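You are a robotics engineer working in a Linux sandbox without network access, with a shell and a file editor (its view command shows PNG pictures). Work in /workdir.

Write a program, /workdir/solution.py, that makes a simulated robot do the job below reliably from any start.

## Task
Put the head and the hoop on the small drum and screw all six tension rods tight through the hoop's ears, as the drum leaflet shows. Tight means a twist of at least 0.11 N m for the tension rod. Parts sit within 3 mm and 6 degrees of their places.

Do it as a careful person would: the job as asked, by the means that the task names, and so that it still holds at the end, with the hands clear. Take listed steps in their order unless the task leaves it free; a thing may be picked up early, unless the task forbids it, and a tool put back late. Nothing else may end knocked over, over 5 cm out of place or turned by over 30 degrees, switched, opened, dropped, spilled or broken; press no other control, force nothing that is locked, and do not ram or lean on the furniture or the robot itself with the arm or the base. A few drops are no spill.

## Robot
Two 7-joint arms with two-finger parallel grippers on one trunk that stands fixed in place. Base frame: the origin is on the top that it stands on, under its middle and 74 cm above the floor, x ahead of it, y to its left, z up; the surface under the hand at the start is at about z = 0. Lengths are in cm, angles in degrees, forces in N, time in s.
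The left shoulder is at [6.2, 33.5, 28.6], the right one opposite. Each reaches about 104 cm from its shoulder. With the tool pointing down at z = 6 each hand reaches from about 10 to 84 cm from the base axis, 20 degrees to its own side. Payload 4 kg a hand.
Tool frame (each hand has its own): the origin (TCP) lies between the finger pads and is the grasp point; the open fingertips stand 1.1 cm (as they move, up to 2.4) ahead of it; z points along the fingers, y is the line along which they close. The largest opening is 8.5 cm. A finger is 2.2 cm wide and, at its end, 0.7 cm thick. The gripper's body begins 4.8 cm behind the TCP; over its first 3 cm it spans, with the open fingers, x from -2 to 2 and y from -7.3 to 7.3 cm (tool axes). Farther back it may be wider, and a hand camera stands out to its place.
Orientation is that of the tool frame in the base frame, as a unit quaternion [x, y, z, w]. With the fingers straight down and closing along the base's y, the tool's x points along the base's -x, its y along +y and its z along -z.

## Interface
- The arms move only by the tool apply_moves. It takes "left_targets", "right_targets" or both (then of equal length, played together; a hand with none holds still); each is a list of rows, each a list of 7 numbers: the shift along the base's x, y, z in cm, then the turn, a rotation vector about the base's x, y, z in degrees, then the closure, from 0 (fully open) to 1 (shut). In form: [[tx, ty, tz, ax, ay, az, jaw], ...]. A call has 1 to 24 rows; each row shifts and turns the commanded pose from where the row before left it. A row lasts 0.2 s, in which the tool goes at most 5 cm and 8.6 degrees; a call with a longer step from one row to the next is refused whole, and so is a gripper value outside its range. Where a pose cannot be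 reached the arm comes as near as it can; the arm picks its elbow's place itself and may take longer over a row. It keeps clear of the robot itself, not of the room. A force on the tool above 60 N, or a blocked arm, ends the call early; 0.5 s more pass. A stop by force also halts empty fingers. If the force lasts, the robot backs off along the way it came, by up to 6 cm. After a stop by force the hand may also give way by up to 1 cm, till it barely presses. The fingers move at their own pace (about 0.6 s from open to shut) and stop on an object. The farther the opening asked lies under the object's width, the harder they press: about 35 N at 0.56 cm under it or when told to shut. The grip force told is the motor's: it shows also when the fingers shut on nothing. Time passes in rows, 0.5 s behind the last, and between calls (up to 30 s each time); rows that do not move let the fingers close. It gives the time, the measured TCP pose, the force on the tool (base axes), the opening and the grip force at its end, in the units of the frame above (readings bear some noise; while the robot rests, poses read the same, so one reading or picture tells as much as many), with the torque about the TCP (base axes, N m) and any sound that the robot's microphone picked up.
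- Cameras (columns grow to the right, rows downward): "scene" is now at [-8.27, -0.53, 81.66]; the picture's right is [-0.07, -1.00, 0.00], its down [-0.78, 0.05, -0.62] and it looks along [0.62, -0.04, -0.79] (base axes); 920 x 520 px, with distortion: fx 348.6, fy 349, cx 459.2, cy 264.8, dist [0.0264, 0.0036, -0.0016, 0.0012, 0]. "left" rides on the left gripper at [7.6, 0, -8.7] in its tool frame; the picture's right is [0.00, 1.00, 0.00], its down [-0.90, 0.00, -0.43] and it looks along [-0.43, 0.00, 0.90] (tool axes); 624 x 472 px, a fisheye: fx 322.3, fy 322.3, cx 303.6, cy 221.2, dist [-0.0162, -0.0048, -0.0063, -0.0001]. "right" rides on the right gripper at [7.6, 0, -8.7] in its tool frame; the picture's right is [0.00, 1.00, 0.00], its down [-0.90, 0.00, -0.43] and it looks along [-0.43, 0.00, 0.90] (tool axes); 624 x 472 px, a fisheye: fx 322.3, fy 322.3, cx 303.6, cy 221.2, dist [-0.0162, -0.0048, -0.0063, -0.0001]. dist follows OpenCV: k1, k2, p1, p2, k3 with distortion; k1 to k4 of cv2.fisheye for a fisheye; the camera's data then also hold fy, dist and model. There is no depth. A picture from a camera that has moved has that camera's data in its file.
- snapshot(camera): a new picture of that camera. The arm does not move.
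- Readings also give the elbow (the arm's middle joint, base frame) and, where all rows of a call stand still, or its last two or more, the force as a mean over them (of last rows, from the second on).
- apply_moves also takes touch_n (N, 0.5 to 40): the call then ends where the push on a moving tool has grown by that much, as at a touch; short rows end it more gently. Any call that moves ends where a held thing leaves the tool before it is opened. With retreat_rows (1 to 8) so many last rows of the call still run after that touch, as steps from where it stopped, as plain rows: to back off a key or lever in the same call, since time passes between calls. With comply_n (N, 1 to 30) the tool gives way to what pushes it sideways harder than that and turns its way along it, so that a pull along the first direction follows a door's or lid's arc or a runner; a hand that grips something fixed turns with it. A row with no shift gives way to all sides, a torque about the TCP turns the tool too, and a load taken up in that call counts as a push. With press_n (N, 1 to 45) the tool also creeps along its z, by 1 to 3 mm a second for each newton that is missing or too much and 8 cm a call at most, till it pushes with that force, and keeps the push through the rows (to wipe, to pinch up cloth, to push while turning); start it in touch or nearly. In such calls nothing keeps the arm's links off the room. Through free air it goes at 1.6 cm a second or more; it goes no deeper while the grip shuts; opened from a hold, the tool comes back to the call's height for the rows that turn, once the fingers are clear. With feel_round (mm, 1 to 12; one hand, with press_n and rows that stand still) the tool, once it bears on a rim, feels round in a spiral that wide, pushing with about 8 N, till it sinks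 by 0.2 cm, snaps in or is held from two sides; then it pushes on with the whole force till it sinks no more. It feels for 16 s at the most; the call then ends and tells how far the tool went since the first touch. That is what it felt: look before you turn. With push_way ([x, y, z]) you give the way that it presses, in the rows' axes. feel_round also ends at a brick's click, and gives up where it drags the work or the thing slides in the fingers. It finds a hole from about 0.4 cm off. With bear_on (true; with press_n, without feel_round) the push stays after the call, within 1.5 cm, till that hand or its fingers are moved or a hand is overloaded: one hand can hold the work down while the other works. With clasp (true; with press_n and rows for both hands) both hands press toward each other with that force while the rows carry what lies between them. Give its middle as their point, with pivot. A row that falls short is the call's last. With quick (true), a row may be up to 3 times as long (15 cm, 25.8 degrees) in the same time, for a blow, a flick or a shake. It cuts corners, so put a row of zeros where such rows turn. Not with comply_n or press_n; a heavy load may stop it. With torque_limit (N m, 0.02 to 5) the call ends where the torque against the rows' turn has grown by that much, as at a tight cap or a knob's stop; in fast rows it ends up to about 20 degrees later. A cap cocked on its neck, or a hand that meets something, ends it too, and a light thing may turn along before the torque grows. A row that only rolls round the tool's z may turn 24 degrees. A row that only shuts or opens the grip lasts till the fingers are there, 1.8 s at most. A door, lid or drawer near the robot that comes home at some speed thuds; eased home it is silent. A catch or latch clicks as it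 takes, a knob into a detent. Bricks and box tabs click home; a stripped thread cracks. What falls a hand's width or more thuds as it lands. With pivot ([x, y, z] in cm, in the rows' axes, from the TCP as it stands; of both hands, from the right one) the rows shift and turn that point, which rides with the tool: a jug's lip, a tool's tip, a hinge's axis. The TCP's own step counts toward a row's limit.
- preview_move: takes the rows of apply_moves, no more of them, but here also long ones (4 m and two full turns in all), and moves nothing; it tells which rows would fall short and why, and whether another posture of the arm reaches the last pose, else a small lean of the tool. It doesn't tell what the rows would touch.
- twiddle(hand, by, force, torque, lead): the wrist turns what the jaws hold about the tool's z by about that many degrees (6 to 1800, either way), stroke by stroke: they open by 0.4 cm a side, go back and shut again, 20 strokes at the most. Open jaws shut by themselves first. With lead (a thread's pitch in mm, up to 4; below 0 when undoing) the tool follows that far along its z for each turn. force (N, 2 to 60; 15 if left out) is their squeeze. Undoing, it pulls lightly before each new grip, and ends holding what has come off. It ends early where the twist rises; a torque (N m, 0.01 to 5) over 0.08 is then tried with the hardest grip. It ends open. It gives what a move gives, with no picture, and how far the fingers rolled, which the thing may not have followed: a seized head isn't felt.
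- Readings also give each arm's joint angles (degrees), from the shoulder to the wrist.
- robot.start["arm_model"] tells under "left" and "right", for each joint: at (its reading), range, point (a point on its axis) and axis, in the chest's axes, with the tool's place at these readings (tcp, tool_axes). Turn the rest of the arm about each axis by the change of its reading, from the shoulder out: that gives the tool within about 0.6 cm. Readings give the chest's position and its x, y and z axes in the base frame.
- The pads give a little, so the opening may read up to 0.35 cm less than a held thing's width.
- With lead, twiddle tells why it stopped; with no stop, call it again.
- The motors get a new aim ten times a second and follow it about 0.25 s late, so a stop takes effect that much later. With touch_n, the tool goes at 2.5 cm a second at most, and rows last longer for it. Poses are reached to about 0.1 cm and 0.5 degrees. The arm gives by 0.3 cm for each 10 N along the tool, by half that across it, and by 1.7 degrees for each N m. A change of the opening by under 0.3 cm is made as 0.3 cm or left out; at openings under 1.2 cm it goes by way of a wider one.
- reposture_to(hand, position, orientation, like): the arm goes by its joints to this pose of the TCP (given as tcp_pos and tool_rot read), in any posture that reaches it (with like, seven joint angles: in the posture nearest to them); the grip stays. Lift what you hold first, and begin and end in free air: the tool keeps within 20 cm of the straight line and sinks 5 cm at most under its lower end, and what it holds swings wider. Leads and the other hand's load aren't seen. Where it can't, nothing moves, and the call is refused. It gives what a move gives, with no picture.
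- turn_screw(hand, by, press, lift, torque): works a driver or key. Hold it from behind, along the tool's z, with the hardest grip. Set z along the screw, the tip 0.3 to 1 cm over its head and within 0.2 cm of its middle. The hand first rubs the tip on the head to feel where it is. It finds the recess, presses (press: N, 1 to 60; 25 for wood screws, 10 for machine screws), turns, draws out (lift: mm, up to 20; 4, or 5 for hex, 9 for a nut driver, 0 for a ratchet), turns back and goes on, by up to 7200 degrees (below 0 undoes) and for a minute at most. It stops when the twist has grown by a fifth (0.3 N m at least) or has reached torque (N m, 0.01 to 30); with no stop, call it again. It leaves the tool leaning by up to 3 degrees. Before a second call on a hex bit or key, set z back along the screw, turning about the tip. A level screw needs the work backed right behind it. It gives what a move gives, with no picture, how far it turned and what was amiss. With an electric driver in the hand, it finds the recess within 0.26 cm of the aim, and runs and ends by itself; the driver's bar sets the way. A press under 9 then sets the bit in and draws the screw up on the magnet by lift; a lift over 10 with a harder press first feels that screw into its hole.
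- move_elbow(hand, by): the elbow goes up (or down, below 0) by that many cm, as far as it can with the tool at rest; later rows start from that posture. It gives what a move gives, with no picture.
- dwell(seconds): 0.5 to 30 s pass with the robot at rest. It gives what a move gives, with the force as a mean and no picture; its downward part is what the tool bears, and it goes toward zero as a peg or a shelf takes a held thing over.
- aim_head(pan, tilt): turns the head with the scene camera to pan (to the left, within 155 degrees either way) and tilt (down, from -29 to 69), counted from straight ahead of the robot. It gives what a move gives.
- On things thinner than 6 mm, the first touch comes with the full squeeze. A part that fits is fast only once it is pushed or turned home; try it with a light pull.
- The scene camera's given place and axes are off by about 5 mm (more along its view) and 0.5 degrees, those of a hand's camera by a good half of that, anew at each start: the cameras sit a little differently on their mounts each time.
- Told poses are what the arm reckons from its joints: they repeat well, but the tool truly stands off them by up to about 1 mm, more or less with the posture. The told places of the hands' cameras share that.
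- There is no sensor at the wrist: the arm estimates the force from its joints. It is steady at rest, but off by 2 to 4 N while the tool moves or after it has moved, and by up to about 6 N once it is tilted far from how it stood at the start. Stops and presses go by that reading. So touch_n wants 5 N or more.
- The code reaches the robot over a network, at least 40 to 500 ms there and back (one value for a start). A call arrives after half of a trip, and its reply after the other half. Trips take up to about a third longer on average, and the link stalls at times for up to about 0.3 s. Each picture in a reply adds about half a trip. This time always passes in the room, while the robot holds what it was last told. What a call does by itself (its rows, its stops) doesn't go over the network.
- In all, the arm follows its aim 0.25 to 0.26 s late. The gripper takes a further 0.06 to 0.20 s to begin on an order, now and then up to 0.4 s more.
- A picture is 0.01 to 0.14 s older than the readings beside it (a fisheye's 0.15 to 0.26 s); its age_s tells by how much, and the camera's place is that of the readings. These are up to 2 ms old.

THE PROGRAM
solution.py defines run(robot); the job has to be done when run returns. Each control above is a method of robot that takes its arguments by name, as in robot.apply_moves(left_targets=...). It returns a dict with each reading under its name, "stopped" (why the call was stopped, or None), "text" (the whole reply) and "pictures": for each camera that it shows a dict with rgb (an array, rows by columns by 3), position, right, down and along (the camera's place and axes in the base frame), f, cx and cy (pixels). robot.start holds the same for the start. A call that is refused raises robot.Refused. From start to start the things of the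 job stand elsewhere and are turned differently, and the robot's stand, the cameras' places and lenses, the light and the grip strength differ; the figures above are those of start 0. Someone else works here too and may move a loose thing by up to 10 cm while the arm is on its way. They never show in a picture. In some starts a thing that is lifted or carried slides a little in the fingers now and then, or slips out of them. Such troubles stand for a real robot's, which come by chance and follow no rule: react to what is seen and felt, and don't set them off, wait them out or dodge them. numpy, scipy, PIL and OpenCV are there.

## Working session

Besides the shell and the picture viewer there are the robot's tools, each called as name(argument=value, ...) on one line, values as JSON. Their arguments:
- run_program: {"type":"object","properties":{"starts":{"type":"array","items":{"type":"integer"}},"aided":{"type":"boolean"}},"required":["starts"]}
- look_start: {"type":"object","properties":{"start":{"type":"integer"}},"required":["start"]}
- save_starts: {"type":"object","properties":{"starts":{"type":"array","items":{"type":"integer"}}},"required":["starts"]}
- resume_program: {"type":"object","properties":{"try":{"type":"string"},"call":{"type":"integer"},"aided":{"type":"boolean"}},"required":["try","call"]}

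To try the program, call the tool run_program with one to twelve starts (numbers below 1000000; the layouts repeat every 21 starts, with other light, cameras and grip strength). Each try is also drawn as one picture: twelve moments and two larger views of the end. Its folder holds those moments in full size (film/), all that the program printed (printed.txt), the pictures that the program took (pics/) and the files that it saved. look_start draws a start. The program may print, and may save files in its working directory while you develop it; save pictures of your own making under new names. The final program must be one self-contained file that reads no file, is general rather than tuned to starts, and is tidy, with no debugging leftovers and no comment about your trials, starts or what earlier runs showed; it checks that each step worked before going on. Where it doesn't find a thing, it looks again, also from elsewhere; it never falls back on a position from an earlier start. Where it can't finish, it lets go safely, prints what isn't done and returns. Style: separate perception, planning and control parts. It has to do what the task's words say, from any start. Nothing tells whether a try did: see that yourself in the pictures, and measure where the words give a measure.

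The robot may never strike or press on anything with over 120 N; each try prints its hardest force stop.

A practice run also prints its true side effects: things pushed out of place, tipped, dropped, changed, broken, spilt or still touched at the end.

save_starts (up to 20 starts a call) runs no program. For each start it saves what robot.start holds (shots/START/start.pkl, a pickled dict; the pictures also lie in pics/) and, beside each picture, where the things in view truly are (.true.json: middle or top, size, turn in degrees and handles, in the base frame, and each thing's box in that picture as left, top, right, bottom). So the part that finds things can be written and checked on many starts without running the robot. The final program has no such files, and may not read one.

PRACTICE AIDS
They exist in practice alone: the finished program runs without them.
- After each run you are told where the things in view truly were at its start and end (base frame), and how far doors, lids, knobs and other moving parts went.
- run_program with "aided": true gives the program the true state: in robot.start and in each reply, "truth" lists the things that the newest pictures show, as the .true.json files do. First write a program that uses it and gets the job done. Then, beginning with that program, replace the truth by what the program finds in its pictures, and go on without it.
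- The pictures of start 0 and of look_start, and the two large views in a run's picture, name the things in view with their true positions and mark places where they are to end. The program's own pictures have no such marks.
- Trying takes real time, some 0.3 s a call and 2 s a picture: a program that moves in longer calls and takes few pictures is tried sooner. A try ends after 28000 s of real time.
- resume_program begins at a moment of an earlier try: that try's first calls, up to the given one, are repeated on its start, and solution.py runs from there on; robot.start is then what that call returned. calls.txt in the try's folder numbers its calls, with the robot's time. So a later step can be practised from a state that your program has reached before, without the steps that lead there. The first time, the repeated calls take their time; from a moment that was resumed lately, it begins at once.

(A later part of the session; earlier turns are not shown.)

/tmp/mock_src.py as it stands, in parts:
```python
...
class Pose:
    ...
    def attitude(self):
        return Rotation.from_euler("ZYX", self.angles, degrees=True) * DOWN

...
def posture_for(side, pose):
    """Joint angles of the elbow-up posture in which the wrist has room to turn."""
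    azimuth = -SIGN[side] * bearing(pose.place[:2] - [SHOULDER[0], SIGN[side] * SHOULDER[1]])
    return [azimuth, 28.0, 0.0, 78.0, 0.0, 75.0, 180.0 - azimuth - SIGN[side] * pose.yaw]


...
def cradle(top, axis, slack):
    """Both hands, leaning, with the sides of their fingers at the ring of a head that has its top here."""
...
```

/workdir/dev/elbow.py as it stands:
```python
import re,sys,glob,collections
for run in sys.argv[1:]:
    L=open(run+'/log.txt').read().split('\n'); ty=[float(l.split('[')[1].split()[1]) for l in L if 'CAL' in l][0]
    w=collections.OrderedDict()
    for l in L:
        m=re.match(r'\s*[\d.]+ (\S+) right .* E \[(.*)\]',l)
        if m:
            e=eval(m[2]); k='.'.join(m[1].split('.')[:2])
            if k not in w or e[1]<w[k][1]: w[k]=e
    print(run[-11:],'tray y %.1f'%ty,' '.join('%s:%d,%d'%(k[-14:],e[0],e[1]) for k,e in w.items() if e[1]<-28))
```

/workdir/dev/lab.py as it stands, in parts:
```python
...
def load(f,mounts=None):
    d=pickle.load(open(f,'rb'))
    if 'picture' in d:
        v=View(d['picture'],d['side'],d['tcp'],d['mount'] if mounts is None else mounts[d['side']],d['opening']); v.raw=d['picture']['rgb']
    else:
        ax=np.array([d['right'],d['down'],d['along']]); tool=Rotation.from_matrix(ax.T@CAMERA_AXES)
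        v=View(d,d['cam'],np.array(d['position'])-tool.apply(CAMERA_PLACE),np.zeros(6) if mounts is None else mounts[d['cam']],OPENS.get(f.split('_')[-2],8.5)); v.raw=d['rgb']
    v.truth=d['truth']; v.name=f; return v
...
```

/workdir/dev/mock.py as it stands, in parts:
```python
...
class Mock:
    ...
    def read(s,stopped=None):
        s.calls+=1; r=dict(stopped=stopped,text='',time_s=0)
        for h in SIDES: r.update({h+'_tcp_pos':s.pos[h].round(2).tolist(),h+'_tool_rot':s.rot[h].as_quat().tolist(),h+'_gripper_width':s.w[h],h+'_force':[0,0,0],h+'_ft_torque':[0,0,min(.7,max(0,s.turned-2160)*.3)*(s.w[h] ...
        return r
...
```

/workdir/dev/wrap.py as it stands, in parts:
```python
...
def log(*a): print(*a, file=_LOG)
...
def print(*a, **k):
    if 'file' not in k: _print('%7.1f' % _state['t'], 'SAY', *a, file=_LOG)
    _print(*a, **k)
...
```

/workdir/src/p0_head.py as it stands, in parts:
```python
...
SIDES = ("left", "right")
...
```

run_program(starts=[4,23,26,29,31,33,34,35,36,38], aided=true)

```text
start 4: the program ran to its end; ended at 1152 s after 603 calls; force stops 0; side effects: none; picture: runs/019_start4/film.png
truly, at the start (base frame, cm): drum head middle [42.0, -32.0, 4.5], turned 90.0 degrees; drum hoop middle [42.0, 19.0, 2.1], turned 90.0 degrees; tension rod middle [58.8, -21.5, 4.7], turned -180.0 degrees; tension rod middle [58.8, -28.0, 4.7], turned -180.0 degrees; tension rod middle [58.8, -34.5, 4.7], turned -180.0 degrees; tension rod middle [58.8, 8.5, 4.7], turned -180.0 degrees; tension rod middle [58.8, 15.0, 4.7], turned -180.0 degrees; tension rod middle [58.8, 21.5, 4.7], turned -180.0 degrees; drum leaflet middle [18.4, -3.0, 13.3], turned 92.0 degrees; small drum shell middle [45.0, -6.5, 5.3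], turned 90.0 degrees; small drum tray middle [47.0, -6.5, 2.5], turned 90.0 degrees
truly, at the end (base frame, cm): drum head middle [45.1, -6.6, 9.0], turned 85.0 degrees; drum hoop middle [45.1, -6.6, 10.1], turned 85.0 degrees; tension rod middle [44.4, -15.8, 9.6], turned 87.0 degrees; tension rod middle [36.7, -10.6, 9.6], turned 86.0 degrees; tension rod middle [52.8, -11.9, 9.6], turned 86.0 degrees; tension rod middle [45.8, 2.7, 9.6], turned -95.0 degrees; tension rod middle [53.5, -2.6, 9.6], turned -94.0 degrees; tension rod middle [37.4, -1.3, 9.6], turned -94.0 degrees; small drum shell middle [45.1, -6.6, 5.3], turned 85.0 degrees; small drum tray middle [47.0, -6.5, 2.5], turned 90.0 degrees; drum leaflet middle [18.4, -3.0, 13.3], turned 92.0 degrees; reel deck zero button middle [54.2, -72.5, 15.4], slid to -0.0 (shut 0.0, open 0.2)
truly, parts that move: reel deck zero button slides from 0 (shut) to 2 (open) mm: -0 at the start, -0 to -0 on the way, -0 at the end; reel deck stop button slides from 0 (shut) to 2 (open) mm: -0 at the start, -0 to -0 on the way, -0 at the end; reel deck play button slides from 0 (shut) to 2 (open) mm: -0 at the start, -0 to -0 on the way, -0 at the end; reel deck wind button slides from 0 (shut) to 2 (open) mm: -0 at the start, -0 to -0 on the way, -0 at the end; reel deck rewind button slides from 0 (shut) to 2 (open) mm: -0 at the start, -0 to -0 on the way, -0 at the end
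Rod 1 is tight: it has borne 0.44 N m.
Rod 2 is tight: it has borne 0.49 N m.
Rod 3 is tight: it has borne 0.43 N m.
Rod 4 is tight: it has borne 0.41 N m.
Rod 5 is tight: it has borne 0.54 N m.
Rod 6 is tight: it has borne 0.52 N m.
The drum is assembled.

start 23: the program ran to its end; ended at 1189 s after 615 calls; force stops 0; side effects: none; picture: runs/019_start23/film.png
truly, at the start (base frame, cm): drum head middle [47.0, -17.0, 4.5], turned 90.0 degrees; drum hoop middle [47.0, 34.0, 2.1], turned 90.0 degrees; tension rod middle [63.8, -6.5, 4.7], turned -180.0 degrees; tension rod middle [63.8, -13.0, 4.7], turned -180.0 degrees; tension rod middle [63.8, -19.5, 4.7], turned -180.0 degrees; tension rod middle [63.8, 23.5, 4.7], turned -180.0 degrees; tension rod middle [63.8, 30.0, 4.7], turned -180.0 degrees; tension rod middle [63.8, 36.5, 4.7], turned -180.0 degrees; small drum shell middle [50.0, 8.5, 5.3], turned 90.0 degrees; small drum tray middle [52.0, 8.5, 2.5], turned 90.0 degrees; drum leaflet middle [20.3, 1.8, 13.3], turned 87.0 degrees
truly, at the end (base frame, cm): drum head middle [49.6, 8.5, 9.0], turned 78.0 degrees; drum hoop middle [49.5, 8.5, 10.1], turned 78.0 degrees; tension rod middle [47.6, -0.6, 9.6], turned 80.0 degrees; tension rod middle [40.7, 5.7, 9.6], turned 80.0 degrees; tension rod middle [56.4, 2.2, 9.6], turned 79.0 degrees; tension rod middle [51.6, 17.6, 9.6], turned -101.0 degrees; tension rod middle [58.4, 11.3, 9.6], turned -100.0 degrees; tension rod middle [42.7, 14.8, 9.6], turned -99.0 degrees; small drum shell middle [49.6, 8.5, 5.3], turned 78.0 degrees; small drum tray middle [52.0, 8.5, 2.5], turned 90.0 degrees; drum leaflet middle [20.3, 1.8, 13.3], turned 87.0 degrees; reel deck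 zero button middle [59.2, -57.5, 15.4], slid to -0.0 (shut 0.0, open 0.2)
truly, parts that move: reel deck zero button slides from 0 (shut) to 2 (open) mm: -0 at the start, -0 to -0 on the way, -0 at the end; reel deck stop button slides from 0 (shut) to 2 (open) mm: -0 at the start, -0 to -0 on the way, -0 at the end; reel deck play button slides from 0 (shut) to 2 (open) mm: -0 at the start, -0 to -0 on the way, -0 at the end; reel deck wind button slides from 0 (shut) to 2 (open) mm: -0 at the start, -0 to -0 on the way, -0 at the end; reel deck rewind button slides from 0 (shut) to 2 (open) mm: -0 at the start, -0 to -0 on the way, -0 at the end
Rod 1 is tight: it has borne 0.43 N m.
Rod 2 is tight: it has borne 0.65 N m.
Rod 3 is tight: it has borne 0.40 N m.
Rod 4 is tight: it has borne 0.67 N m.
Rod 5 is tight: it has borne 0.57 N m.
Rod 6 is tight: it has borne 0.65 N m.
The drum is assembled.

start 26: the program ran to its end; ended at 1108 s after 603 calls; force stops 0; side effects: none; picture: runs/019_start26/film.png
truly, at the start (base frame, cm): drum head middle [47.0, -17.0, 4.5], turned 90.0 degrees; drum hoop middle [47.0, 34.0, 2.1], turned 90.0 degrees; tension rod middle [63.8, -6.5, 4.7], turned -180.0 degrees; tension rod middle [63.8, -13.0, 4.7], turned -180.0 degrees; tension rod middle [63.8, -19.5, 4.7], turned -180.0 degrees; tension rod middle [63.8, 23.5, 4.7], turned -180.0 degrees; tension rod middle [63.8, 30.0, 4.7], turned -180.0 degrees; tension rod middle [63.8, 36.5, 4.7], turned -180.0 degrees; small drum shell middle [50.0, 8.5, 5.3], turned 90.0 degrees; small drum tray middle [52.0, 8.5, 2.5], turned 90.0 degrees; drum leaflet middle [19.9, 0.9, 13.3], turned 100.0 degrees; reel deck zero button middle [59.2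, -57.5, 15.4], slid to -0.0 (shut 0.0, open 0.2); reel deck stop button middle [63.4, -57.5, 15.4], slid to -0.0 (shut 0.0, open 0.2)
truly, at the end (base frame, cm): drum head middle [50.1, 8.5, 9.0], turned 83.0 degrees; drum hoop middle [50.1, 8.4, 10.1], turned 83.0 degrees; tension rod middle [49.1, -0.8, 9.6], turned 85.0 degrees; tension rod middle [41.6, 4.8, 9.6], turned 85.0 degrees; tension rod middle [57.6, 2.9, 9.6], turned 84.0 degrees; tension rod middle [51.3, 17.7, 9.6], turned -96.0 degrees; tension rod middle [58.7, 12.1, 9.6], turned -95.0 degrees; tension rod middle [42.7, 14.0, 9.6], turned -95.0 degrees; small drum shell middle [50.2, 8.5, 5.3], turned 83.0 degrees; small drum tray middle [52.0, 8.5, 2.5], turned 90.0 degrees; drum leaflet middle [19.9, 0.9, 13.3], turned 100.0 degrees; reel deck zero button middle [59.2, -57.5, 15.4], slid to -0.0 (shut 0.0, open 0.2)
truly, parts that move: reel deck zero button slides from 0 (shut) to 2 (open) mm: -0 at the start, -0 to -0 on the way, -0 at the end; reel deck stop button slides from 0 (shut) to 2 (open) mm: -0 at the start, -0 to -0 on the way, -0 at the end; reel deck play button slides from 0 (shut) to 2 (open) mm: -0 at the start, -0 to -0 on the way, -0 at the end; reel deck wind button slides from 0 (shut) to 2 (open) mm: -0 at the start, -0 to -0 on the way, -0 at the end; reel deck rewind button slides from 0 (shut) to 2 (open) mm: -0 at the start, -0 to -0 on the way, -0 at the end
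Rod 1 is tight: it has borne 0.49 N m.
Rod 2 is tight: it has borne 0.36 N m.
Rod 3 is tight: it has borne 0.43 N m.
Rod 4 is tight: it has borne 0.53 N m.
Rod 5 is tight: it has borne 0.33 N m.
Rod 6 is tight: it has borne 0.42 N m.
The drum is assembled.

start 29: the program ran to its end; ended at 1201 s after 605 calls; force stops 0; side effects: none; picture: runs/019_start29/film.png
truly, at the start (base frame, cm): drum head middle [47.0, -27.0, 4.5], turned 90.0 degrees; drum hoop middle [47.0, 24.0, 2.1], turned 90.0 degrees; tension rod middle [63.8, -16.5, 4.7], turned -180.0 degrees; tension rod middle [63.8, -23.0, 4.7], turned -180.0 degrees; tension rod middle [63.8, -29.5, 4.7], turned -180.0 degrees; tension rod middle [63.8, 13.5, 4.7], turned -180.0 degrees; tension rod middle [63.8, 20.0, 4.7], turned -180.0 degrees; tension rod middle [63.8, 26.5, 4.7], turned -180.0 degrees; small drum shell middle [50.0, -1.5, 5.3], turned 90.0 degrees; small drum tray middle [52.0, -1.5, 2.5], turned 90.0 degrees; drum leaflet middle [21.3, -6.7, 13.3], turned 85.0 degrees; reel deck zero button middle [59.2, -67.5, 15.4], slid to -0.0 (shut 0.0, open 0.2); reel deck stop button middle [63.4, -67.5, 15.4], slid to -0.0 (shut 0.0, open 0.2)
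truly, at the end (base frame, cm): drum head middle [50.0, -1.2, 9.0], turned 79.0 degrees; drum hoop middle [49.9, -1.3, 10.1], turned 80.0 degrees; tension rod middle [48.4, -10.4, 9.6], turned 82.0 degrees; tension rod middle [57.1, -7.2, 9.6], turned 81.0 degrees; tension rod middle [41.2, -4.5, 9.6], turned 83.0 degrees; tension rod middle [51.6, 7.9, 9.6], turned -99.0 degrees; tension rod middle [58.7, 1.9, 9.6], turned -99.0 degrees; tension rod middle [42.8, 4.7, 9.6], turned -98.0 degrees; small drum shell middle [50.0, -1.3, 5.3], turned 80.0 degrees; small drum tray middle [52.0, -1.5, 2.5], turned 90.0 degrees; drum leaflet middle [21.3, -6.7, 13.3], turned 85.0 degrees; reel deck zero button middle [59.2, -67.5, 15.4], slid to -0.0 (shut 0.0, open 0.2)
truly, parts that move: reel deck zero button slides from 0 (shut) to 2 (open) mm: -0 at the start, -0 to -0 on the way, -0 at the end; reel deck stop button slides from 0 (shut) to 2 (open) mm: -0 at the start, -0 to -0 on the way, -0 at the end; reel deck play button slides from 0 (shut) to 2 (open) mm: -0 at the start, -0 to -0 on the way, -0 at the end; reel deck wind button slides from 0 (shut) to 2 (open) mm: -0 at the start, -0 to -0 on the way, -0 at the end; reel deck rewind button slides from 0 (shut) to 2 (open) mm: -0 at the start, -0 to -0 on the way, -0 at the end
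Rod 1 is tight: it has borne 0.58 N m.
Rod 2 is tight: it has borne 0.54 N m.
Rod 3 is tight: it has borne 0.60 N m.
Rod 4 is tight: it has borne 0.62 N m.
Rod 5 is tight: it has borne 0.61 N m.
Rod 6 is tight: it has borne 0.55 N m.
The drum is assembled.

start 31: the program ran to its end; ended at 1109 s after 605 calls; force stops 0; side effects: none; picture: runs/019_start31/film.png
truly, at the start (base frame, cm): drum head middle [42.0, -32.0, 4.5], turned 90.0 degrees; drum hoop middle [42.0, 19.0, 2.1], turned 90.0 degrees; tension rod middle [58.8, -21.5, 4.7], turned -180.0 degrees; tension rod middle [58.8, -28.0, 4.7], turned -180.0 degrees; tension rod middle [58.8, -34.5, 4.7], turned -180.0 degrees; tension rod middle [58.8, 8.5, 4.7], turned -180.0 degrees; tension rod middle [58.8, 15.0, 4.7], turned -180.0 degrees; tension rod middle [58.8, 21.5, 4.7], turned -180.0 degrees; small drum shell middle [45.0, -6.5, 5.3], turned 90.0 degrees; small drum tray middle [47.0, -6.5, 2.5], turned 90.0 degrees; drum leaflet middle [16.8, -1.1, 13.3], turned 91.0 degrees
truly, at the end (base frame, cm): drum head middle [45.0, -6.8, 9.0], turned 87.0 degrees; drum hoop middle [45.0, -6.8, 10.1], turned 87.0 degrees; tension rod middle [44.3, -16.1, 9.6], turned 87.0 degrees; tension rod middle [36.6, -10.9, 9.6], turned 87.0 degrees; tension rod middle [52.7, -12.0, 9.6], turned 86.0 degrees; tension rod middle [45.6, 2.5, 9.6], turned -93.0 degrees; tension rod middle [53.3, -2.7, 9.6], turned -93.0 degrees; tension rod middle [37.2, -1.6, 9.6], turned -93.0 degrees; small drum shell middle [45.0, -6.8, 5.3], turned 86.0 degrees; small drum tray middle [47.0, -6.5, 2.5], turned 90.0 degrees; drum leaflet middle [16.8, -1.1, 13.3], turned 91.0 degrees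; reel deck zero button middle [54.2, -72.5, 15.4], slid to -0.0 (shut 0.0, open 0.2); reel deck stop button middle [58.4, -72.5, 15.4], slid to -0.0 (shut 0.0, open 0.2)
truly, parts that move: reel deck zero button slides from 0 (shut) to 2 (open) mm: -0 at the start, -0 to -0 on the way, -0 at the end; reel deck stop button slides from 0 (shut) to 2 (open) mm: -0 at the start, -0 to -0 on the way, -0 at the end; reel deck play button slides from 0 (shut) to 2 (open) mm: -0 at the start, -0 to -0 on the way, -0 at the end; reel deck wind button slides from 0 (shut) to 2 (open) mm: -0 at the start, -0 to -0 on the way, -0 at the end; reel deck rewind button slides from 0 (shut) to 2 (open) mm: -0 at the start, -0 to -0 on the way, -0 at the end
Rod 1 is tight: it has borne 0.48 N m.
Rod 2 is tight: it has borne 0.42 N m.
Rod 3 is tight: it has borne 0.38 N m.
Rod 4 is tight: it has borne 0.44 N m.
Rod 5 is tight: it has borne 0.50 N m.
Rod 6 is tight: it has borne 0.69 N m.
The drum is assembled.

start 33: the program ran to its end; ended at 1142 s after 606 calls; force stops 0; side effects: none; picture: runs/019_start33/film.png
truly, at the start (base frame, cm): drum head middle [47.0, -27.0, 4.5], turned 90.0 degrees; drum hoop middle [47.0, 24.0, 2.1], turned 90.0 degrees; tension rod middle [63.8, -16.5, 4.7], turned -180.0 degrees; tension rod middle [63.8, -23.0, 4.7], turned -180.0 degrees; tension rod middle [63.8, -29.5, 4.7], turned -180.0 degrees; tension rod middle [63.8, 13.5, 4.7], turned -180.0 degrees; tension rod middle [63.8, 20.0, 4.7], turned -180.0 degrees; tension rod middle [63.8, 26.5, 4.7], turned -180.0 degrees; small drum shell middle [50.0, -1.5, 5.3], turned 90.0 degrees; small drum tray middle [52.0, -1.5, 2.5], turned 90.0 degrees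; drum leaflet middle [24.0, -8.7, 13.3], turned 89.0 degrees
truly, at the end (base frame, cm): drum head middle [49.7, -1.5, 9.0], turned 85.0 degrees; drum hoop middle [49.7, -1.6, 10.1], turned 85.0 degrees; tension rod middle [48.9, -10.9, 9.6], turned 85.0 degrees; tension rod middle [41.3, -5.6, 9.6], turned 88.0 degrees; tension rod middle [57.3, -6.9, 9.6], turned 84.0 degrees; tension rod middle [50.5, 7.6, 9.6], turned -95.0 degrees; tension rod middle [58.1, 2.3, 9.6], turned -94.0 degrees; tension rod middle [42.1, 3.7, 9.6], turned -94.0 degrees; small drum shell middle [49.7, -1.6, 5.3], turned 85.0 degrees; small drum tray middle [52.0, -1.5, 2.5], turned 90.0 degrees; drum leaflet middle [24.0, -8.7, 13.3], turned 89.0 degrees; reel deck zero button middle [59.2, -67.5, 15.4], slid to -0.0 (shut 0.0, open 0.2)
truly, parts that move: reel deck zero button slides from 0 (shut) to 2 (open) mm: -0 at the start, -0 to -0 on the way, -0 at the end; reel deck stop button slides from 0 (shut) to 2 (open) mm: -0 at the start, -0 to -0 on the way, -0 at the end; reel deck play button slides from 0 (shut) to 2 (open) mm: -0 at the start, -0 to -0 on the way, -0 at the end; reel deck wind button slides from 0 (shut) to 2 (open) mm: -0 at the start, -0 to -0 on the way, -0 at the end; reel deck rewind button slides from 0 (shut) to 2 (open) mm: -0 at the start, -0 to -0 on the way, -0 at the end
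Rod 1 is tight: it has borne 0.67 N m.
Rod 2 is tight: it has borne 0.53 N m.
Rod 3 is tight: it has borne 0.52 N m.
Rod 4 is tight: it has borne 0.50 N m.
Rod 5 is tight: it has borne 0.43 N m.
Rod 6 is tight: it has borne 0.42 N m.
The drum is assembled.

start 34: the program ran to its end; ended at 1171 s after 606 calls; force stops 0; side effects: none; picture: runs/019_start34/film.png
truly, at the start (base frame, cm): drum head middle [47.0, -27.0, 4.5], turned 90.0 degrees; drum hoop middle [47.0, 24.0, 2.1], turned 90.0 degrees; tension rod middle [63.8, -16.5, 4.7], turned -180.0 degrees; tension rod middle [63.8, -23.0, 4.7], turned -180.0 degrees; tension rod middle [63.8, -29.5, 4.7], turned -180.0 degrees; tension rod middle [63.8, 13.5, 4.7], turned -180.0 degrees; tension rod middle [63.8, 20.0, 4.7], turned -180.0 degrees; tension rod middle [63.8, 26.5, 4.7], turned -180.0 degrees; small drum shell middle [50.0, -1.5, 5.3], turned 90.0 degrees; small drum tray middle [52.0, -1.5, 2.5], turned 90.0 degrees; drum leaflet middle [20.7, -3.2, 13.3], turned 85.0 degrees
truly, at the end (base frame, cm): drum head middle [49.6, -1.2, 9.0], turned 78.0 degrees; drum hoop middle [49.6, -1.2, 10.1], turned 78.0 degrees; tension rod middle [47.8, -10.3, 9.6], turned 81.0 degrees; tension rod middle [40.9, -4.1, 9.6], turned 80.0 degrees; tension rod middle [56.6, -7.4, 9.6], turned 80.0 degrees; tension rod middle [51.6, 7.9, 9.6], turned -102.0 degrees; tension rod middle [58.5, 1.7, 9.6], turned -99.0 degrees; tension rod middle [42.8, 5.0, 9.6], turned -100.0 degrees; small drum shell middle [49.7, -1.2, 5.3], turned 78.0 degrees; small drum tray middle [52.0, -1.4, 2.5], turned 90.0 degrees; drum leaflet middle [20.7, -3.2, 13.3], turned 85.0 degrees
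truly, parts that move: reel deck zero button slides from 0 (shut) to 2 (open) mm: -0 at the start, -0 to -0 on the way, -0 at the end; reel deck stop button slides from 0 (shut) to 2 (open) mm: -0 at the start, -0 to -0 on the way, -0 at the end; reel deck play button slides from 0 (shut) to 2 (open) mm: -0 at the start, -0 to -0 on the way, -0 at the end; reel deck wind button slides from 0 (shut) to 2 (open) mm: -0 at the start, -0 to -0 on the way, -0 at the end; reel deck rewind button slides from 0 (shut) to 2 (open) mm: -0 at the start, -0 to -0 on the way, -0 at the end
Rod 1 is tight: it has borne 0.47 N m.
Rod 2 is tight: it has borne 0.58 N m.
Rod 3 is tight: it has borne 0.69 N m.
Rod 4 is tight: it has borne 0.61 N m.
Rod 5 is tight: it has borne 0.67 N m.
Rod 6 is tight: it has borne 0.70 N m.
The drum is assembled.

start 35: the program ran to its end; ended at 1102 s after 604 calls; force stops 0; side effects: none; picture: runs/019_start35/film.png
truly, at the start (base frame, cm): drum head middle [47.0, -37.0, 4.5], turned 90.0 degrees; drum hoop middle [47.0, 14.0, 2.1], turned 90.0 degrees; tension rod middle [63.8, -26.5, 4.7], turned -180.0 degrees; tension rod middle [63.8, -33.0, 4.7], turned -180.0 degrees; tension rod middle [63.8, -39.5, 4.7], turned -180.0 degrees; tension rod middle [63.8, 3.5, 4.7], turned -180.0 degrees; tension rod middle [63.8, 10.0, 4.7], turned -180.0 degrees; tension rod middle [63.8, 16.5, 4.7], turned -180.0 degrees; small drum shell middle [50.0, -11.5, 5.3], turned 90.0 degrees; drum leaflet middle [20.5, -0.2, 13.3], turned 82.0 degrees; small drum tray middle [52.0, -11.5, 2.5], turned 90.0 degrees
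truly, at the end (base frame, cm): drum head middle [49.8, -11.4, 9.0], turned 81.0 degrees; drum hoop middle [49.8, -11.4, 10.1], turned 81.0 degrees; tension rod middle [48.5, -20.6, 9.6], turned 83.0 degrees; tension rod middle [41.3, -14.7, 9.6], turned 82.0 degrees; tension rod middle [57.2, -17.2, 9.6], turned 83.0 degrees; tension rod middle [51.4, -2.2, 9.6], turned -99.0 degrees; tension rod middle [58.6, -8.0, 9.6], turned -95.0 degrees; tension rod middle [42.7, -5.5, 9.6], turned -98.0 degrees; small drum shell middle [49.9, -11.4, 5.3], turned 81.0 degrees; small drum tray middle [52.0, -11.5, 2.5], turned 90.0 degrees; drum leaflet middle [20.5, -0.2, 13.3], turned 82.0 degrees; reel deck zero button middle [59.2, -77.5, 15.4], slid to -0.0 (shut 0.0, open 0.2)
truly, parts that move: reel deck zero button slides from 0 (shut) to 2 (open) mm: -0 at the start, -0 to -0 on the way, -0 at the end; reel deck stop button slides from 0 (shut) to 2 (open) mm: -0 at the start, -0 to -0 on the way, -0 at the end; reel deck play button slides from 0 (shut) to 2 (open) mm: -0 at the start, -0 to -0 on the way, -0 at the end; reel deck wind button slides from 0 (shut) to 2 (open) mm: -0 at the start, -0 to -0 on the way, -0 at the end; reel deck rewind button slides from 0 (shut) to 2 (open) mm: -0 at the start, -0 to -0 on the way, -0 at the end
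Rod 1 is tight: it has borne 0.54 N m.
Rod 2 is tight: it has borne 0.48 N m.
Rod 3 is tight: it has borne 0.50 N m.
Rod 4 is tight: it has borne 0.59 N m.
Rod 5 is tight: it has borne 0.62 N m.
Rod 6 is tight: it has borne 0.65 N m.
The drum is assembled.

start 36: the program ran to its end; ended at 1325 s after 612 calls; force stops 0; side effects: none; picture: runs/019_start36/film.png
truly, at the start (base frame, cm): drum head middle [47.0, -27.0, 4.5], turned 90.0 degrees; drum hoop middle [47.0, 24.0, 2.1], turned 90.0 degrees; tension rod middle [63.8, -16.5, 4.7], turned -180.0 degrees; tension rod middle [63.8, -23.0, 4.7], turned -180.0 degrees; tension rod middle [63.8, -29.5, 4.7], turned -180.0 degrees; tension rod middle [63.8, 13.5, 4.7], turned -180.0 degrees; tension rod middle [63.8, 20.0, 4.7], turned -180.0 degrees; tension rod middle [63.8, 26.5, 4.7], turned -180.0 degrees; reel deck zero button middle [59.2, -67.5, 15.4], slid to -0.0 (shut 0.0, open 0.2); small drum shell middle [50.0, -1.5, 5.3], turned 90.0 degrees; reel deck stop button middle [63.4, -67.5, 15.4], slid to -0.0 (shut 0.0, open 0.2); reel deck play button middle [67.6, -67.5, 15.4], slid to -0.0 (shut 0.0, open 0.2); drum leaflet middle [21.7, 4.7, 13.3], turned 85.0 degrees; reel deck wind button middle [71.8, -67.5, 15.4], slid to -0.0 (shut 0.0, open 0.2); small drum tray middle [52.0, -1.5, 2.5], turned 90.0 degrees; reel deck rewind button middle [76.0, -67.5, 15.4], slid to -0.0 (shut 0.0, open 0.2)
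truly, at the end (base frame, cm): drum head middle [50.0, -1.5, 9.0], turned 81.0 degrees; drum hoop middle [50.0, -1.5, 10.1], turned 81.0 degrees; tension rod middle [48.5, -10.6, 9.6], turned 83.0 degrees; tension rod middle [57.2, -7.3, 9.6], turned 83.0 degrees; tension rod middle [41.3, -4.8, 9.6], turned 83.0 degrees; tension rod middle [51.4, 7.7, 9.6], turned -99.0 degrees; tension rod middle [58.6, 1.9, 9.6], turned -97.0 degrees; tension rod middle [42.7, 4.4, 9.6], turned -97.0 degrees; small drum shell middle [49.9, -1.4, 5.3], turned 81.0 degrees; small drum tray middle [52.0, -1.5, 2.5], turned 90.0 degrees; drum leaflet middle [21.7, 4.7, 13.3], turned 85.0 degrees; reel deck zero button middle [59.2, -67.5, 15.4], slid to -0.0 (shut 0.0, open 0.2)
truly, parts that move: reel deck zero button slides from 0 (shut) to 2 (open) mm: -0 at the start, -0 to -0 on the way, -0 at the end; reel deck stop button slides from 0 (shut) to 2 (open) mm: -0 at the start, -0 to -0 on the way, -0 at the end; reel deck play button slides from 0 (shut) to 2 (open) mm: -0 at the start, -0 to -0 on the way, -0 at the end; reel deck wind button slides from 0 (shut) to 2 (open) mm: -0 at the start, -0 to -0 on the way, -0 at the end; reel deck rewind button slides from 0 (shut) to 2 (open) mm: -0 at the start, -0 to -0 on the way, -0 at the end
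Rod 1 is tight: it has borne 0.60 N m.
Rod 2 is tight: it has borne 0.65 N m.
Rod 3 is tight: it has borne 0.56 N m.
Rod 4 is tight: it has borne 0.51 N m.
Rod 5 is tight: it has borne 0.70 N m.
Rod 6 is tight: it has borne 0.66 N m.
The drum is assembled.

start 38: the program ran to its end; ended at 1357 s after 662 calls; force stops 0; side effects: none; picture: runs/019_start38/film.png
truly, at the start (base frame, cm): drum head middle [47.0, -32.0, 4.5], turned 90.0 degrees; drum hoop middle [47.0, 19.0, 2.1], turned 90.0 degrees; tension rod middle [63.8, -21.5, 4.7], turned -180.0 degrees; tension rod middle [63.8, -28.0, 4.7], turned -180.0 degrees; tension rod middle [63.8, -34.5, 4.7], turned -180.0 degrees; tension rod middle [63.8, 8.5, 4.7], turned -180.0 degrees; tension rod middle [63.8, 15.0, 4.7], turned -180.0 degrees; tension rod middle [63.8, 21.5, 4.7], turned -180.0 degrees; small drum shell middle [50.0, -6.5, 5.3], turned 90.0 degrees; small drum tray middle [52.0, -6.5, 2.5], turned 90.0 degrees; drum leaflet middle [18.3, -3.7, 13.3], turned 95.0 degrees
truly, at the end (base frame, cm): drum head middle [50.5, -8.3, 9.0], turned 76.0 degrees; drum hoop middle [50.5, -8.3, 10.1], turned 75.0 degrees; tension rod middle [48.1, -17.3, 9.6], turned 77.0 degrees; tension rod middle [41.5, -10.7, 9.6], turned 62.0 degrees; tension rod middle [57.0, -14.9, 9.6], turned 78.0 degrees; tension rod middle [52.9, 0.7, 9.6], turned -105.0 degrees; tension rod middle [59.4, -5.9, 9.6], turned -97.0 degrees; tension rod middle [43.9, -1.7, 9.6], turned -104.0 degrees; small drum shell middle [50.5, -8.3, 5.3], turned 75.0 degrees; small drum tray middle [52.0, -6.5, 2.5], turned 90.0 degrees; reel deck zero button middle [59.2, -72.5, 15.4], slid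 to -0.0 (shut 0.0, open 0.2); reel deck stop button middle [63.4, -72.5, 15.4], slid to -0.0 (shut 0.0, open 0.2); drum leaflet middle [18.3, -3.7, 13.3], turned 95.0 degrees; reel deck play button middle [67.6, -72.5, 15.4], slid to -0.0 (shut 0.0, open 0.2)
truly, parts that move: reel deck zero button slides from 0 (shut) to 2 (open) mm: -0 at the start, -0 to -0 on the way, -0 at the end; reel deck stop button slides from 0 (shut) to 2 (open) mm: -0 at the start, -0 to -0 on the way, -0 at the end; reel deck play button slides from 0 (shut) to 2 (open) mm: -0 at the start, -0 to -0 on the way, -0 at the end
Rod 1 is tight: it has borne 0.46 N m.
Rod 2 is tight: it has borne 0.47 N m.
Rod 3 is tight: it has borne 0.54 N m.
Trouble while screwing in rod 4: the rod does not go through the ear
Rod 4 is tight: it has borne 0.42 N m.
Rod 5 is tight: it has borne 0.68 N m.
Rod 6 is tight: it has borne 0.74 N m.
The drum is assembled.
```

```bash
cd /workdir && python3 dev/elbow.py runs/019_start{23,26,35} | cut -c1-330; grep -l "leant" runs/019_*/log.txt; grep -v "OFF\|TEXT" runs/019_start38/log.txt | grep -B30 -A14 "SAY Trouble" | sed -E 's/ J7.*//; s/FitRod.//; s/T \[[^]]*\]//; s/STOP.*(as was asked|torque grew).*/STOP/' | tr -s ' ' | cut -c1-200
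```

```text
019_start23 tray y 8.5 TakePosture:22,-29 sureShell.find:22,-29 HeadOn.pick_up:32,-44 n.set_on_shell:30,-32
019_start26 tray y 8.5 TakePosture:22,-29 sureShell.find:22,-29 HeadOn.pick_up:32,-44 n.set_on_shell:30,-32
019_start35 tray y -11.6 TakePosture:22,-29 sureShell.find:22,-29 Shell.approach:23,-34 HeadOn.pick_up:28,-53 n.set_on_shell:27,-42 utHeadOn.check:22,-33 HoopOn.pick_up:22,-33 FitRod.pick_up:22,-34 itRod.screw_in:28,-34 pect.find_drum:22,-33 Withdraw:22,-33 Withdraw.park:22,-33
 746.4 pick_up.pinch.shut right 1 P [63.44, -28.07, 8.08] A -179.9 0.2 0.5 F [-1.2, 0.5, 2.2] w 0.76
 748.2 pick_up right 4 P [63.4, -28.14, 12.02] A -179.9 0.2 0.6 F [-1.4, -2.4, 2.2] w 0.76
 752.2 set_in.approach right 16 P [34.92, -14.55, 21.14] A 80.0 0.5 0.4 F [-0.2, -2.1, -0.1] w 0.76
 753.4 LOOK 39 set_in right [ 34.9 -14.55 21.12]
 FIT find_held_rod 0.0s 39 rod [ 34.84 -14.66 14.12 0. 0. 0. ] collar 19/19 end 21/32 facet 8/26 shank 23/25 wing 4/16 ERR [ 0.07 0.27 -0.33] yaw -80.0 tilt 0
 FIT follow 0.2s 39 hoop [ 50.77 -7.8 11.1 -42.95 0. 0. ] ear 25/25 eye 30/30 flange 31/31 top 91/125 ERR [ 0.07 0. -0.05] yaw 0.1 tilt 0
 FIT follow 0.0s 39 shell [ 50.73 -7.9 9.5 -42.99 0. 0. ] bore 16/21 lug 24/27 tube 22/56 ERR [ 0.03 0. -0.05] yaw 0.0 tilt 0
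 755.8 set_in right 4 P [41.51, -10.71, 18.81] A 80.1 0.5 0.6 F [-0.7, -3.1, 1.2] w 0.76
 757.6 set_in right 5 {'touch_n': 6.0} P [41.43, -10.68, 16.64] A 80.1 0.5 0.6 F [-1.1, -1.9, 2.2] w 0.76
 758.9 LOOK 40 set_in right [ 41.44 -10.67 16.68]
 FIT find_held_rod 0.7s 40 rod [ 41.34 -10.95 9.95 0. 0.25 -0.24] collar 12/20 end 30/32 facet 4/26 shank 21/25 wing 8/15 ERR [-0.04 0.06 -0.1 ] yaw -80.0 tilt 0
 FIT follow 0.0s 40 hoop [ 50.75 -7.82 11.1 -43.01 0. 0. ] ear 30/30 eye 20/20 flange 28/28 top 99/116 ERR [ 0.05 -0.02 -0.05] yaw -0.0 tilt 0
 762.0 set_in.through_ear right 7 {'touch_n': 6.0} P [41.55, -10.55, 15.98] A 80.1 0.5 0.4 F [-0.5, -3.4, 2.4] w 0.76
 STOP
 763.3 LOOK 41 set_in.through_ear right [ 41.46 -10.54 15.99]
 FIT follow 0.0s 41 rod [ 41.34 -10.87 9.3 0. 0. 0. ] collar 17/21 end 29/32 facet 6/26 shank 13/25 wing 7/14 ERR [-0.03 0.05 -0.05] yaw -80.0 tilt 1
 FIT follow 0.0s 41 hoop [ 50.78 -7.8 11.1 -42.99 0. 0. ] ear 26/27 eye 22/22 flange 28/28 top 96/113 ERR [ 0.08 -0. -0.05] yaw 0.0 tilt 0
 764.7 set_in.through_ear right 1 P [41.41, -10.46, 16.54] A 80.1 0.5 0.6 F [-0.7, -2.4, 0.5] w 0.76
 766.4 set_in.through_ear right 5 {'touch_n': 6.0} P [41.65, -10.5, 15.95] A 80.1 0.5 0.4 F [-0.5, -3.1, 2.9] w 0.76
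 STOP
 767.8 LOOK 42 set_in.through_ear right [ 41.52 -10.45 15.95]
 FIT follow 0.0s 42 rod [ 41.39 -10.81 9.3 0. 0. 0. ] collar 17/21 end 28/32 facet 6/26 shank 19/25 wing 7/15 ERR [ 0.03 0.01 -0.05] yaw -80.0 tilt 1
 FIT follow 0.0s 42 hoop [ 50.75 -7.78 11.1 -42.98 0. 0. ] ear 28/30 eye 20/20 flange 28/28 top 100/115 ERR [ 0.05 0.02 -0.05] yaw 0.0 tilt 0
 769.2 set_in.through_ear right 1 P [41.52, -10.39, 16.53] A 80.1 0.5 0.4 F [1.1, -2.7, 3.2] w 0.76
 770.8 set_in.through_ear right 5 {'touch_n': 6.0} P [41.57, -10.43, 15.96] A 80.1 0.5 0.4 F [-0.1, -2.3, 4.2] w 0.76
 STOP
 772.2 LOOK 43 set_in.through_ear right [ 41.56 -10.42 15.97]
 FIT follow 0.0s 43 rod [ 41.44 -10.77 9.3 0. 0. 0. ] collar 17/21 end 25/32 facet 4/26 shank 19/25 wing 7/14 ERR [-0.02 0.06 -0.05] yaw -80.0 tilt 1
 FIT follow 0.0s 43 hoop [ 50.76 -7.78 11.1 -42.98 0. 0. ] ear 28/30 eye 20/20 flange 28/28 top 103/116 ERR [ 0.06 0.02 -0.05] yaw 0.0 tilt 0
 773.7 set_in.through_ear right 1 P [41.5, -10.43, 16.56] A 80.1 0.4 0.5 F [-0.7, -2.5, 0.9] w 0.76
 773.7 SAY Trouble while screwing in rod 4: the rod does not go through the ear
 775.1 recover.rise right 3 P [41.49, -10.38, 21.63] A 80.1 0.4 0.5 F [0.1, -2.1, 0.5] w 0.76
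 778.5 look_again.find_drum.find.overviews left 13 P [53.79, 16.08, 29.01] A 179.7 0.1 0.1 F [1.2, -1.2, -0.1] w 8.52
 778.5 look_again.find_drum.find.overviews right 13 P [53.33, -32.09, 28.99] A -179.9 0.3 0.6 F [-0.9, -2.4, 0.6] w 0.76
 779.8 LOOK 44 look_again.find_drum.find.overviews right [ 53.34 -32.1 28.98]
 FIT find_drum 0.2s 44 hoop [50.79 -7.8 11.1 17.09 0. 0. ] ear 44/46 eye 43/72 flange 53/54 top 186/259 ERR [ 0.09 -0. -0.05] yaw 0.1 tilt 0
 783.0 look_again.find_drum.look_down.approach right 8 P [48.68, -10.98, 22.74] A -119.7 0.4 0.4 F [-2.2, -2.2, 1.7] w 0.76
 784.2 LOOK 45 look_again.find_drum.look_down right [ 48.7 -11.01 22.79]
 FIT follow 0.1s 45 hoop [ 50.76 -7.81 11.12 -42.96 0.07 -0.04] ear 45/45 eye 39/40 flange 12/12 top 232/246 ERR [ 0.06 -0.01 -0.03] yaw 0.0 tilt 0
 789.8 set_in.approach right 21 P [34.61, -14.02, 21.6] A 78.4 0.2 0.7 F [0.4, -1.6, 2.3] w 0.8
 791.1 LOOK 46 set_in right [ 34.64 -14.01 21.59]
 FIT find_held_rod 0.7s 46 rod [ 34.57 -14.08 14.47 0. 1.39 -0.32] collar 18/22 end 28/32 facet 4/26 shank 23/23 wing 7/16 ERR [ 0.09 0.15 -0.18] yaw -79.0 tilt 2
 FIT follow 0.2s 46 hoop [ 50.77 -7.8 11.1 -42.95 0. 0. ] ear 27/28 eye 30/30 flange 31/33 top 90/127 ERR [ 0.07 0. -0.05] yaw 0.0 tilt 0
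 FIT follow 0.0s 46 shell [ 50.72 -7.9 9.5 -42.92 0. 0. ] bore 16/18 lug 24/27 tube 23/49 ERR [ 0.02 0. -0.05] yaw 0.1 tilt 0
 794.0 set_in right 4 P [41.5, -10.73, 19.35] A 78.1 0.5 0.7 F [-1.2, -1.5, 2.3] w 0.8
```

```bash
cd /workdir && awk '/OFF right/{gsub(/[][]/," "); if (($3*$3+$4*$4+$5*$5)>0.12 && ++n==3) {print NR; exit}}' runs/019_start38/log.txt; grep -v "TEXT\|FIT" runs/019_start38/log.txt | grep "right\|STOP" | awk '$1>420 && $1<470 || p{p=1; print} $1>745{exit}' | grep -B12 -A6 -m1 "OFF right \[-0.[3-6]" | sed -E 's/ J7.*//; s/FitRod.//' | tr -s ' ' | cut -c1-260; echo; grep "PutHeadOn.* right" runs/019_start23/log.txt | grep -v LOOK | sed -E 's/F \[.* w / w /' | head -14
```

```text
394

   63.4 PutHeadOn.pick_up.find.overviews right 14  P [52.9, -15.54, 29.06] A 179.7 -0.2 -0.2  w 8.53 J7 -20.7 E [24.0, -27.0, 66.0]
   68.1 PutHeadOn.pick_up right 12  P [46.89, -27.75, 21.66] A -89.9 20.0 0.1  w 5.05 J7 95.1 E [20.0, -42.0, 67.0]
   69.4 PutHeadOn.pick_up right 0 {'by': 10} P [46.94, -27.71, 21.64] A -89.9 19.8 0.1  w 5.05 J7 99.9 E [20.0, -40.0, 68.0]
   70.8 PutHeadOn.pick_up right 3  P [46.95, -27.67, 11.08] A -89.9 20.0 -0.1  w 4.99 J7 103.3 E [27.0, -42.0, 64.0]
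   77.8 PutHeadOn.pick_up right 14 {'touch_n': 10} P [47.04, -27.61, 4.2] A -89.9 20.0 -0.1  w 4.99 J7 105.1 E [32.0, -44.0, 60.0]
   78.9 PutHeadOn.pick_up right 2  P [47.02, -26.44, 4.21] A -89.9 20.0 -0.1  w 4.99 J7 103.7 E [32.0, -43.0, 60.0]
   80.3 PutHeadOn.pick_up right 4  P [47.0, -26.0, 4.26] A -89.9 19.8 -0.1  w 5.05 J7 104.6 E [32.0, -43.0, 60.0]
   81.8 PutHeadOn.pick_up right 4  P [47.03, -25.98, 5.18] A -89.9 19.8 -0.1  w 5.05 J7 104.2 E [31.0, -42.0, 61.0]
   84.3 PutHeadOn.pick_up right 9  P [46.97, -26.02, 13.39] A -89.9 19.7 0.0  w 5.05 J7 100.7 E [25.0, -41.0, 65.0]
   91.6 PutHeadOn.set_on_shell right 15  P [49.99, -8.56, 13.38] A -89.9 19.7 -0.1  w 5.05 J7 78.4 E [30.0, -32.0, 63.0]
   97.3 PutHeadOn.set_on_shell right 7  P [49.93, -0.56, 13.39] A -89.9 19.6 -0.2  w 5.05 J7 68.7 E [31.0, -27.0, 62.0]
  102.3 PutHeadOn.set_on_shell right 4  P [49.94, -0.56, 10.59] A -89.8 19.8 -0.2  w 5.05 J7 69.7 E [32.0, -26.0, 61.0]
  105.0 PutHeadOn.set_on_shell right 10  P [49.93, -0.52, 8.67] A -89.9 19.7 -0.2  w 5.05 J7 70.1 E [33.0, -26.0, 60.0]
  106.8 PutHeadOn.set_on_shell.release right 5  P [49.95, -2.23, 8.66] A -89.9 19.9 -0.2  w 5.05 J7 72.0 E [33.0, -27.0, 60.0]
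```

```bash
cd /workdir && sed -n 372,400p runs/019_start38/log.txt | grep -v "TEXT\|FIT" | sed -E 's/ J7.*//; s/FitRod.//' | tr -s ' ' | cut -c1-260; python3 - <<'EOF'
import re,glob,numpy as np
for run in sorted(glob.glob('runs/019_*')):
    out={'left':[],'right':[]}; last=''
    for l in open(run+'/log.txt'):
        m=re.match(r'\s*[\d.]+ (\S+) (left|right) \d',l)
        if m: last=m[1]
        m=re.match(r'\s*OFF (left|right) \[(.*)\]',l)
        if m and ('FitRod.pick_up' in last or last.endswith('set_in') or last.endswith('set_in.approach')):
            out[m[1]].append([float(x) for x in m[2].split()])
    print(run[9:],*[k+' '+' '.join(str(np.round(np.median(c,0),2)) for c in np.array_split(np.array(v),3)) for k,v in out.items()])
EOF
```

```text
 376.6 set_in.through_ear right 6 {'touch_n': 6.0} P [49.9, -15.76, 15.73] A 90.3 0.0 -0.3 F [-2.0, -0.8, 1.3] T [0.09, -0.33, -0.14] w 0.8
 OFF right [0.05 0.02 0.07]
 379.0 set_in.into_lug right 8 {'touch_n': 6.0} P [49.87, -15.75, 14.27] A 90.3 -0.2 -0.3 F [-1.8, -1.2, 2.9] T [0.22, -0.28, -0.02] w 0.8
 STOP stopped in row 8 (right hand): the force on the tool changed by as much as was asked; the commanded pose now lies on the row's line, as far along as the tool got
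 OFF right [ 0.01 -0.06 -0. ]
 380.4 set_in.into_lug right 3 {'touch_n': 8.0} P [49.87, -15.75, 14.27] A 90.3 -0.2 -0.3 F [-1.4, -1.4, 2.9] T [0.19, -0.23, -0.04] w 0.8
 STOP stopped in row 3 (right hand): the force on the tool changed by as much as was asked; the commanded pose now lies on the row's line, as far along as the tool got
 OFF right [ 0.01 -0.06 -0. ]
 391.6 set_in.into_lug right 1 {'press_n': 8, 'feel_round': 3} P [49.61, -16.86, 14.24] A 88.1 -0.1 -0.6 F [6.5, 0.4, 6.3] T [0.36, -0.2, -0.4] w 0.8
 392.6 screw_in.turn right 1 P [49.62, -16.86, 14.24] A 88.1 -0.1 -0.2 F [6.3, 1.5, 6.2] T [0.41, -0.28, -0.5] w 0.8
 OFF right [0.01 0. 0. ]
 393.8 screw_in.turn right 2 {'torque_limit': 0.35} P [49.58, -16.87, 14.23] A 70.6 -0.1 -0.2 F [3.0, 0.3, 8.3] T [0.22, -0.48, -0.13] w 0.8
 OFF right [-0.03 -0.01 -0.01]
 395.6 screw_in.turn.regrip right 1 P [49.58, -16.87, 14.22] A 70.6 -0.1 -0.2 F [-1.7, -1.5, 2.4] T [0.15, -0.4, -0.15] w 3.8
 OFF right [-0.03 -0.01 -0.02]
 396.7 screw_in.turn.regrip right 1 P [49.33, -17.07, 13.59] A 70.0 0.1 0.3 F [-1.4, -1.5, 1.7] T [0.25, -0.31, -0.12] w 3.8
 OFF right [-0.35 -0.22 -0.41]
 400.6 screw_in.turn.regrip right 15 P [49.38, -17.09, 13.61] A -109.6 0.1 0.1 F [-0.5, -1.5, 1.5] T [0.3, -0.23, -0.07] w 3.8
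 OFF right [-0.3 -0.24 -0.39]
 401.9 screw_in.turn.regrip.shut right 1 P [49.37, -17.13, 13.6] A -110.0 0.1 0.3 F [0.4, -2.5, 1.1] T [-0.01, -0.33, -0.09] w 0.8
 OFF right [-0.31 -0.28 -0.4 ]
 405.7 screw_in.turn right 15 {'torque_limit': 0.35} P [49.42, -16.96, 13.53] A 70.0 0.0 0.2 F [1.4, 0.4, 1.2] T [0.16, -0.25, -0.13] w 0.8
 OFF right [-0.26 -0.11 -0.47]
 406.9 screw_in.turn.regrip right 1 P [49.29, -17.05, 13.54] A 70.0 0.0 0.2 F [0.0, -1.3, 1.0] T [0.23, -0.1, -0.13] w 3.84
 OFF right [-0.39 -0.2 -0.46]
 407.9 screw_in.turn.regrip right 1 P [49.29, -17.05, 13.53] A 70.0 0.0 0.2 F [0.0, -1.3, 1.0] T [0.23, -0.12, -0.14] w 3.84
 OFF right [-0.39 -0.2 -0.47]
start23 left [ 0.04 -0.01  0.02] [-0.02 -0.04  0.  ] [-0.02 -0.05 -0.  ] right [-0.03  0.02  0.02] [-0.06  0.   -0.02] [-0.07  0.04  0.03]
start26 left [ 0.03 -0.02  0.  ] [0.04 0.   0.02] [0.07 0.   0.  ] right [0.02 0.06 0.04] [-0.04  0.04 -0.01] [-0.    0.03 -0.01]
start29 left [ 0.05  0.06 -0.03] [0.04 0.11 0.02] [ 0.02  0.12 -0.02] right [-0.04  0.04 -0.04] [-0.02  0.03 -0.01] [-0.08  0.02 -0.04]
start31 left [ 0.04 -0.01  0.02] [ 0.02 -0.05  0.05] [ 0.01 -0.04  0.  ] right [-0.02  0.    0.  ] [0.04 0.02 0.03] [-0.02 -0.02 -0.04]
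start33 left [-0.04 -0.06  0.02] [-0.11 -0.1  -0.02] [-0.11 -0.12 -0.02] right [-0.02  0.06  0.07] [-0.05  0.09 -0.04] [-0.07  0.1  -0.01]
start34 left [0.04 0.02 0.02] [0.05 0.06 0.02] [0.   0.05 0.02] right [-0.05  0.04  0.07] [-0.06  0.06 -0.08] [-0.13  0.07 -0.03]
start35 left [0.03 0.02 0.04] [ 0.02  0.02 -0.04] [-0.02  0.02 -0.07] right [-0.09  0.04 -0.03] [-0.12  0.06 -0.02] [-0.16  0.02  0.01]
start36 left [0.02 0.01 0.  ] [0.   0.02 0.  ] [-0.02  0.02  0.  ] right [-0.02 -0.07 -0.02] [-0.04 -0.07 -0.08] [-0.02 -0.1   0.  ]
start38 left [ 0.02 -0.02 -0.01] [0.04 0.01 0.04] [ 0.08 -0.02  0.  ] right [ 0.04 -0.02  0.05] [-0.38 -0.21 -0.46] [ 0.   -0.07  0.02]
start4 left [0.04 0.03 0.01] [ 0.04  0.02 -0.02] [ 0.04 -0.01 -0.1 ] right [-0.    0.    0.06] [-0.02 -0.02 -0.04] [-0.01  0.02 -0.05]
```

```bash
cd /workdir && cat > dev/t4.py <<'EOF'
exec(open('/workdir/dev/lab.py').read())
S=pickle.load(open('shots/0/start.pkl','rb'))
def fk(side,q):
    M=S['arm_model'][side]; R=Rotation.identity(); t=np.zeros(3); pts=[]
    for a,p,ax,qq in zip(M['at'],M['point'],M['axis'],q):
        pts.append(R.apply(p)+t); r=Rotation.from_rotvec(np.array(ax)*(qq-a),degrees=True)
        t=t+R.apply(p-r.apply(p)); R=R*r
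    c=np.array(S['chest position']); return R.apply(M['tcp'])+t+c, R*Rotation.from_matrix(np.array(M['tool_axes']).T), np.array(pts)+c
def ik(side,pose,like):
    def f(q):
        p,R,_=fk(side,q); return np.r_[(p-pose.place)*100,(R*pose.attitude.inv()).as_rotvec(degrees=True)*100,q-like]
    q=least_squares(f,like).x; return q,fk(side,q)[2][3]
if __name__=='__main__':
  for top in ((47,-17,22.6),(47,-17,5.2),(42,-32,5.2),(47,-37,5.2)):
    for side in SIDES:
      pose=cradle(np.array(top,float),90,1.5)[side]
      for j5 in (0,-20,20):
        like=np.array(posture_for(side,pose)); like[4]=j5
        q,e=ik(side,pose,like); print(top,side,j5,q.round(),e.round())
EOF
python3 dev/t4.py | grep right
```

```text
(47, -17, 22.6) right 0 [-10.  21.  -4. 102. -21.  61. 108.] [ 21. -36.  68.]
(47, -17, 22.6) right -20 [ -7.  21.   1. 102. -23.  62. 110.] [ 21. -35.  68.]
(47, -17, 22.6) right 20 [-14.  21.  -8. 102. -19.  60. 106.] [ 21. -37.  68.]
(47, -17, 5.2) right 0 [-21.  42. -20. 112. -13.  31. 107.] [ 32. -44.  60.]
(47, -17, 5.2) right -20 [-16.  40. -12. 112. -23.  32. 116.] [ 32. -41.  61.]
(47, -17, 5.2) right 20 [-26.  43. -28. 112.  -3.  30.  98.] [ 31. -46.  59.]
(42, -32, 5.2) right 0 [-40.  41. -14. 112. -13.  38. 129.] [ 27. -51.  61.]
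(42, -32, 5.2) right -20 [-34.  40.  -7. 113. -21.  39. 136.] [ 28. -49.  61.]
(42, -32, 5.2) right 20 [-45.  42. -22. 112.  -5.  37. 121.] [ 25. -53.  60.]
(47, -37, 5.2) right 0 [-39.  45. -11.  99. -13.  48. 130.] [ 29. -52.  58.]
(47, -37, 5.2) right -20 [-34.  45.  -4.  99. -19.  49. 135.] [ 30. -50.  59.]
(47, -37, 5.2) right 20 [-43.  46. -18.  98.  -6.  47. 124.] [ 28. -54.  58.]
```

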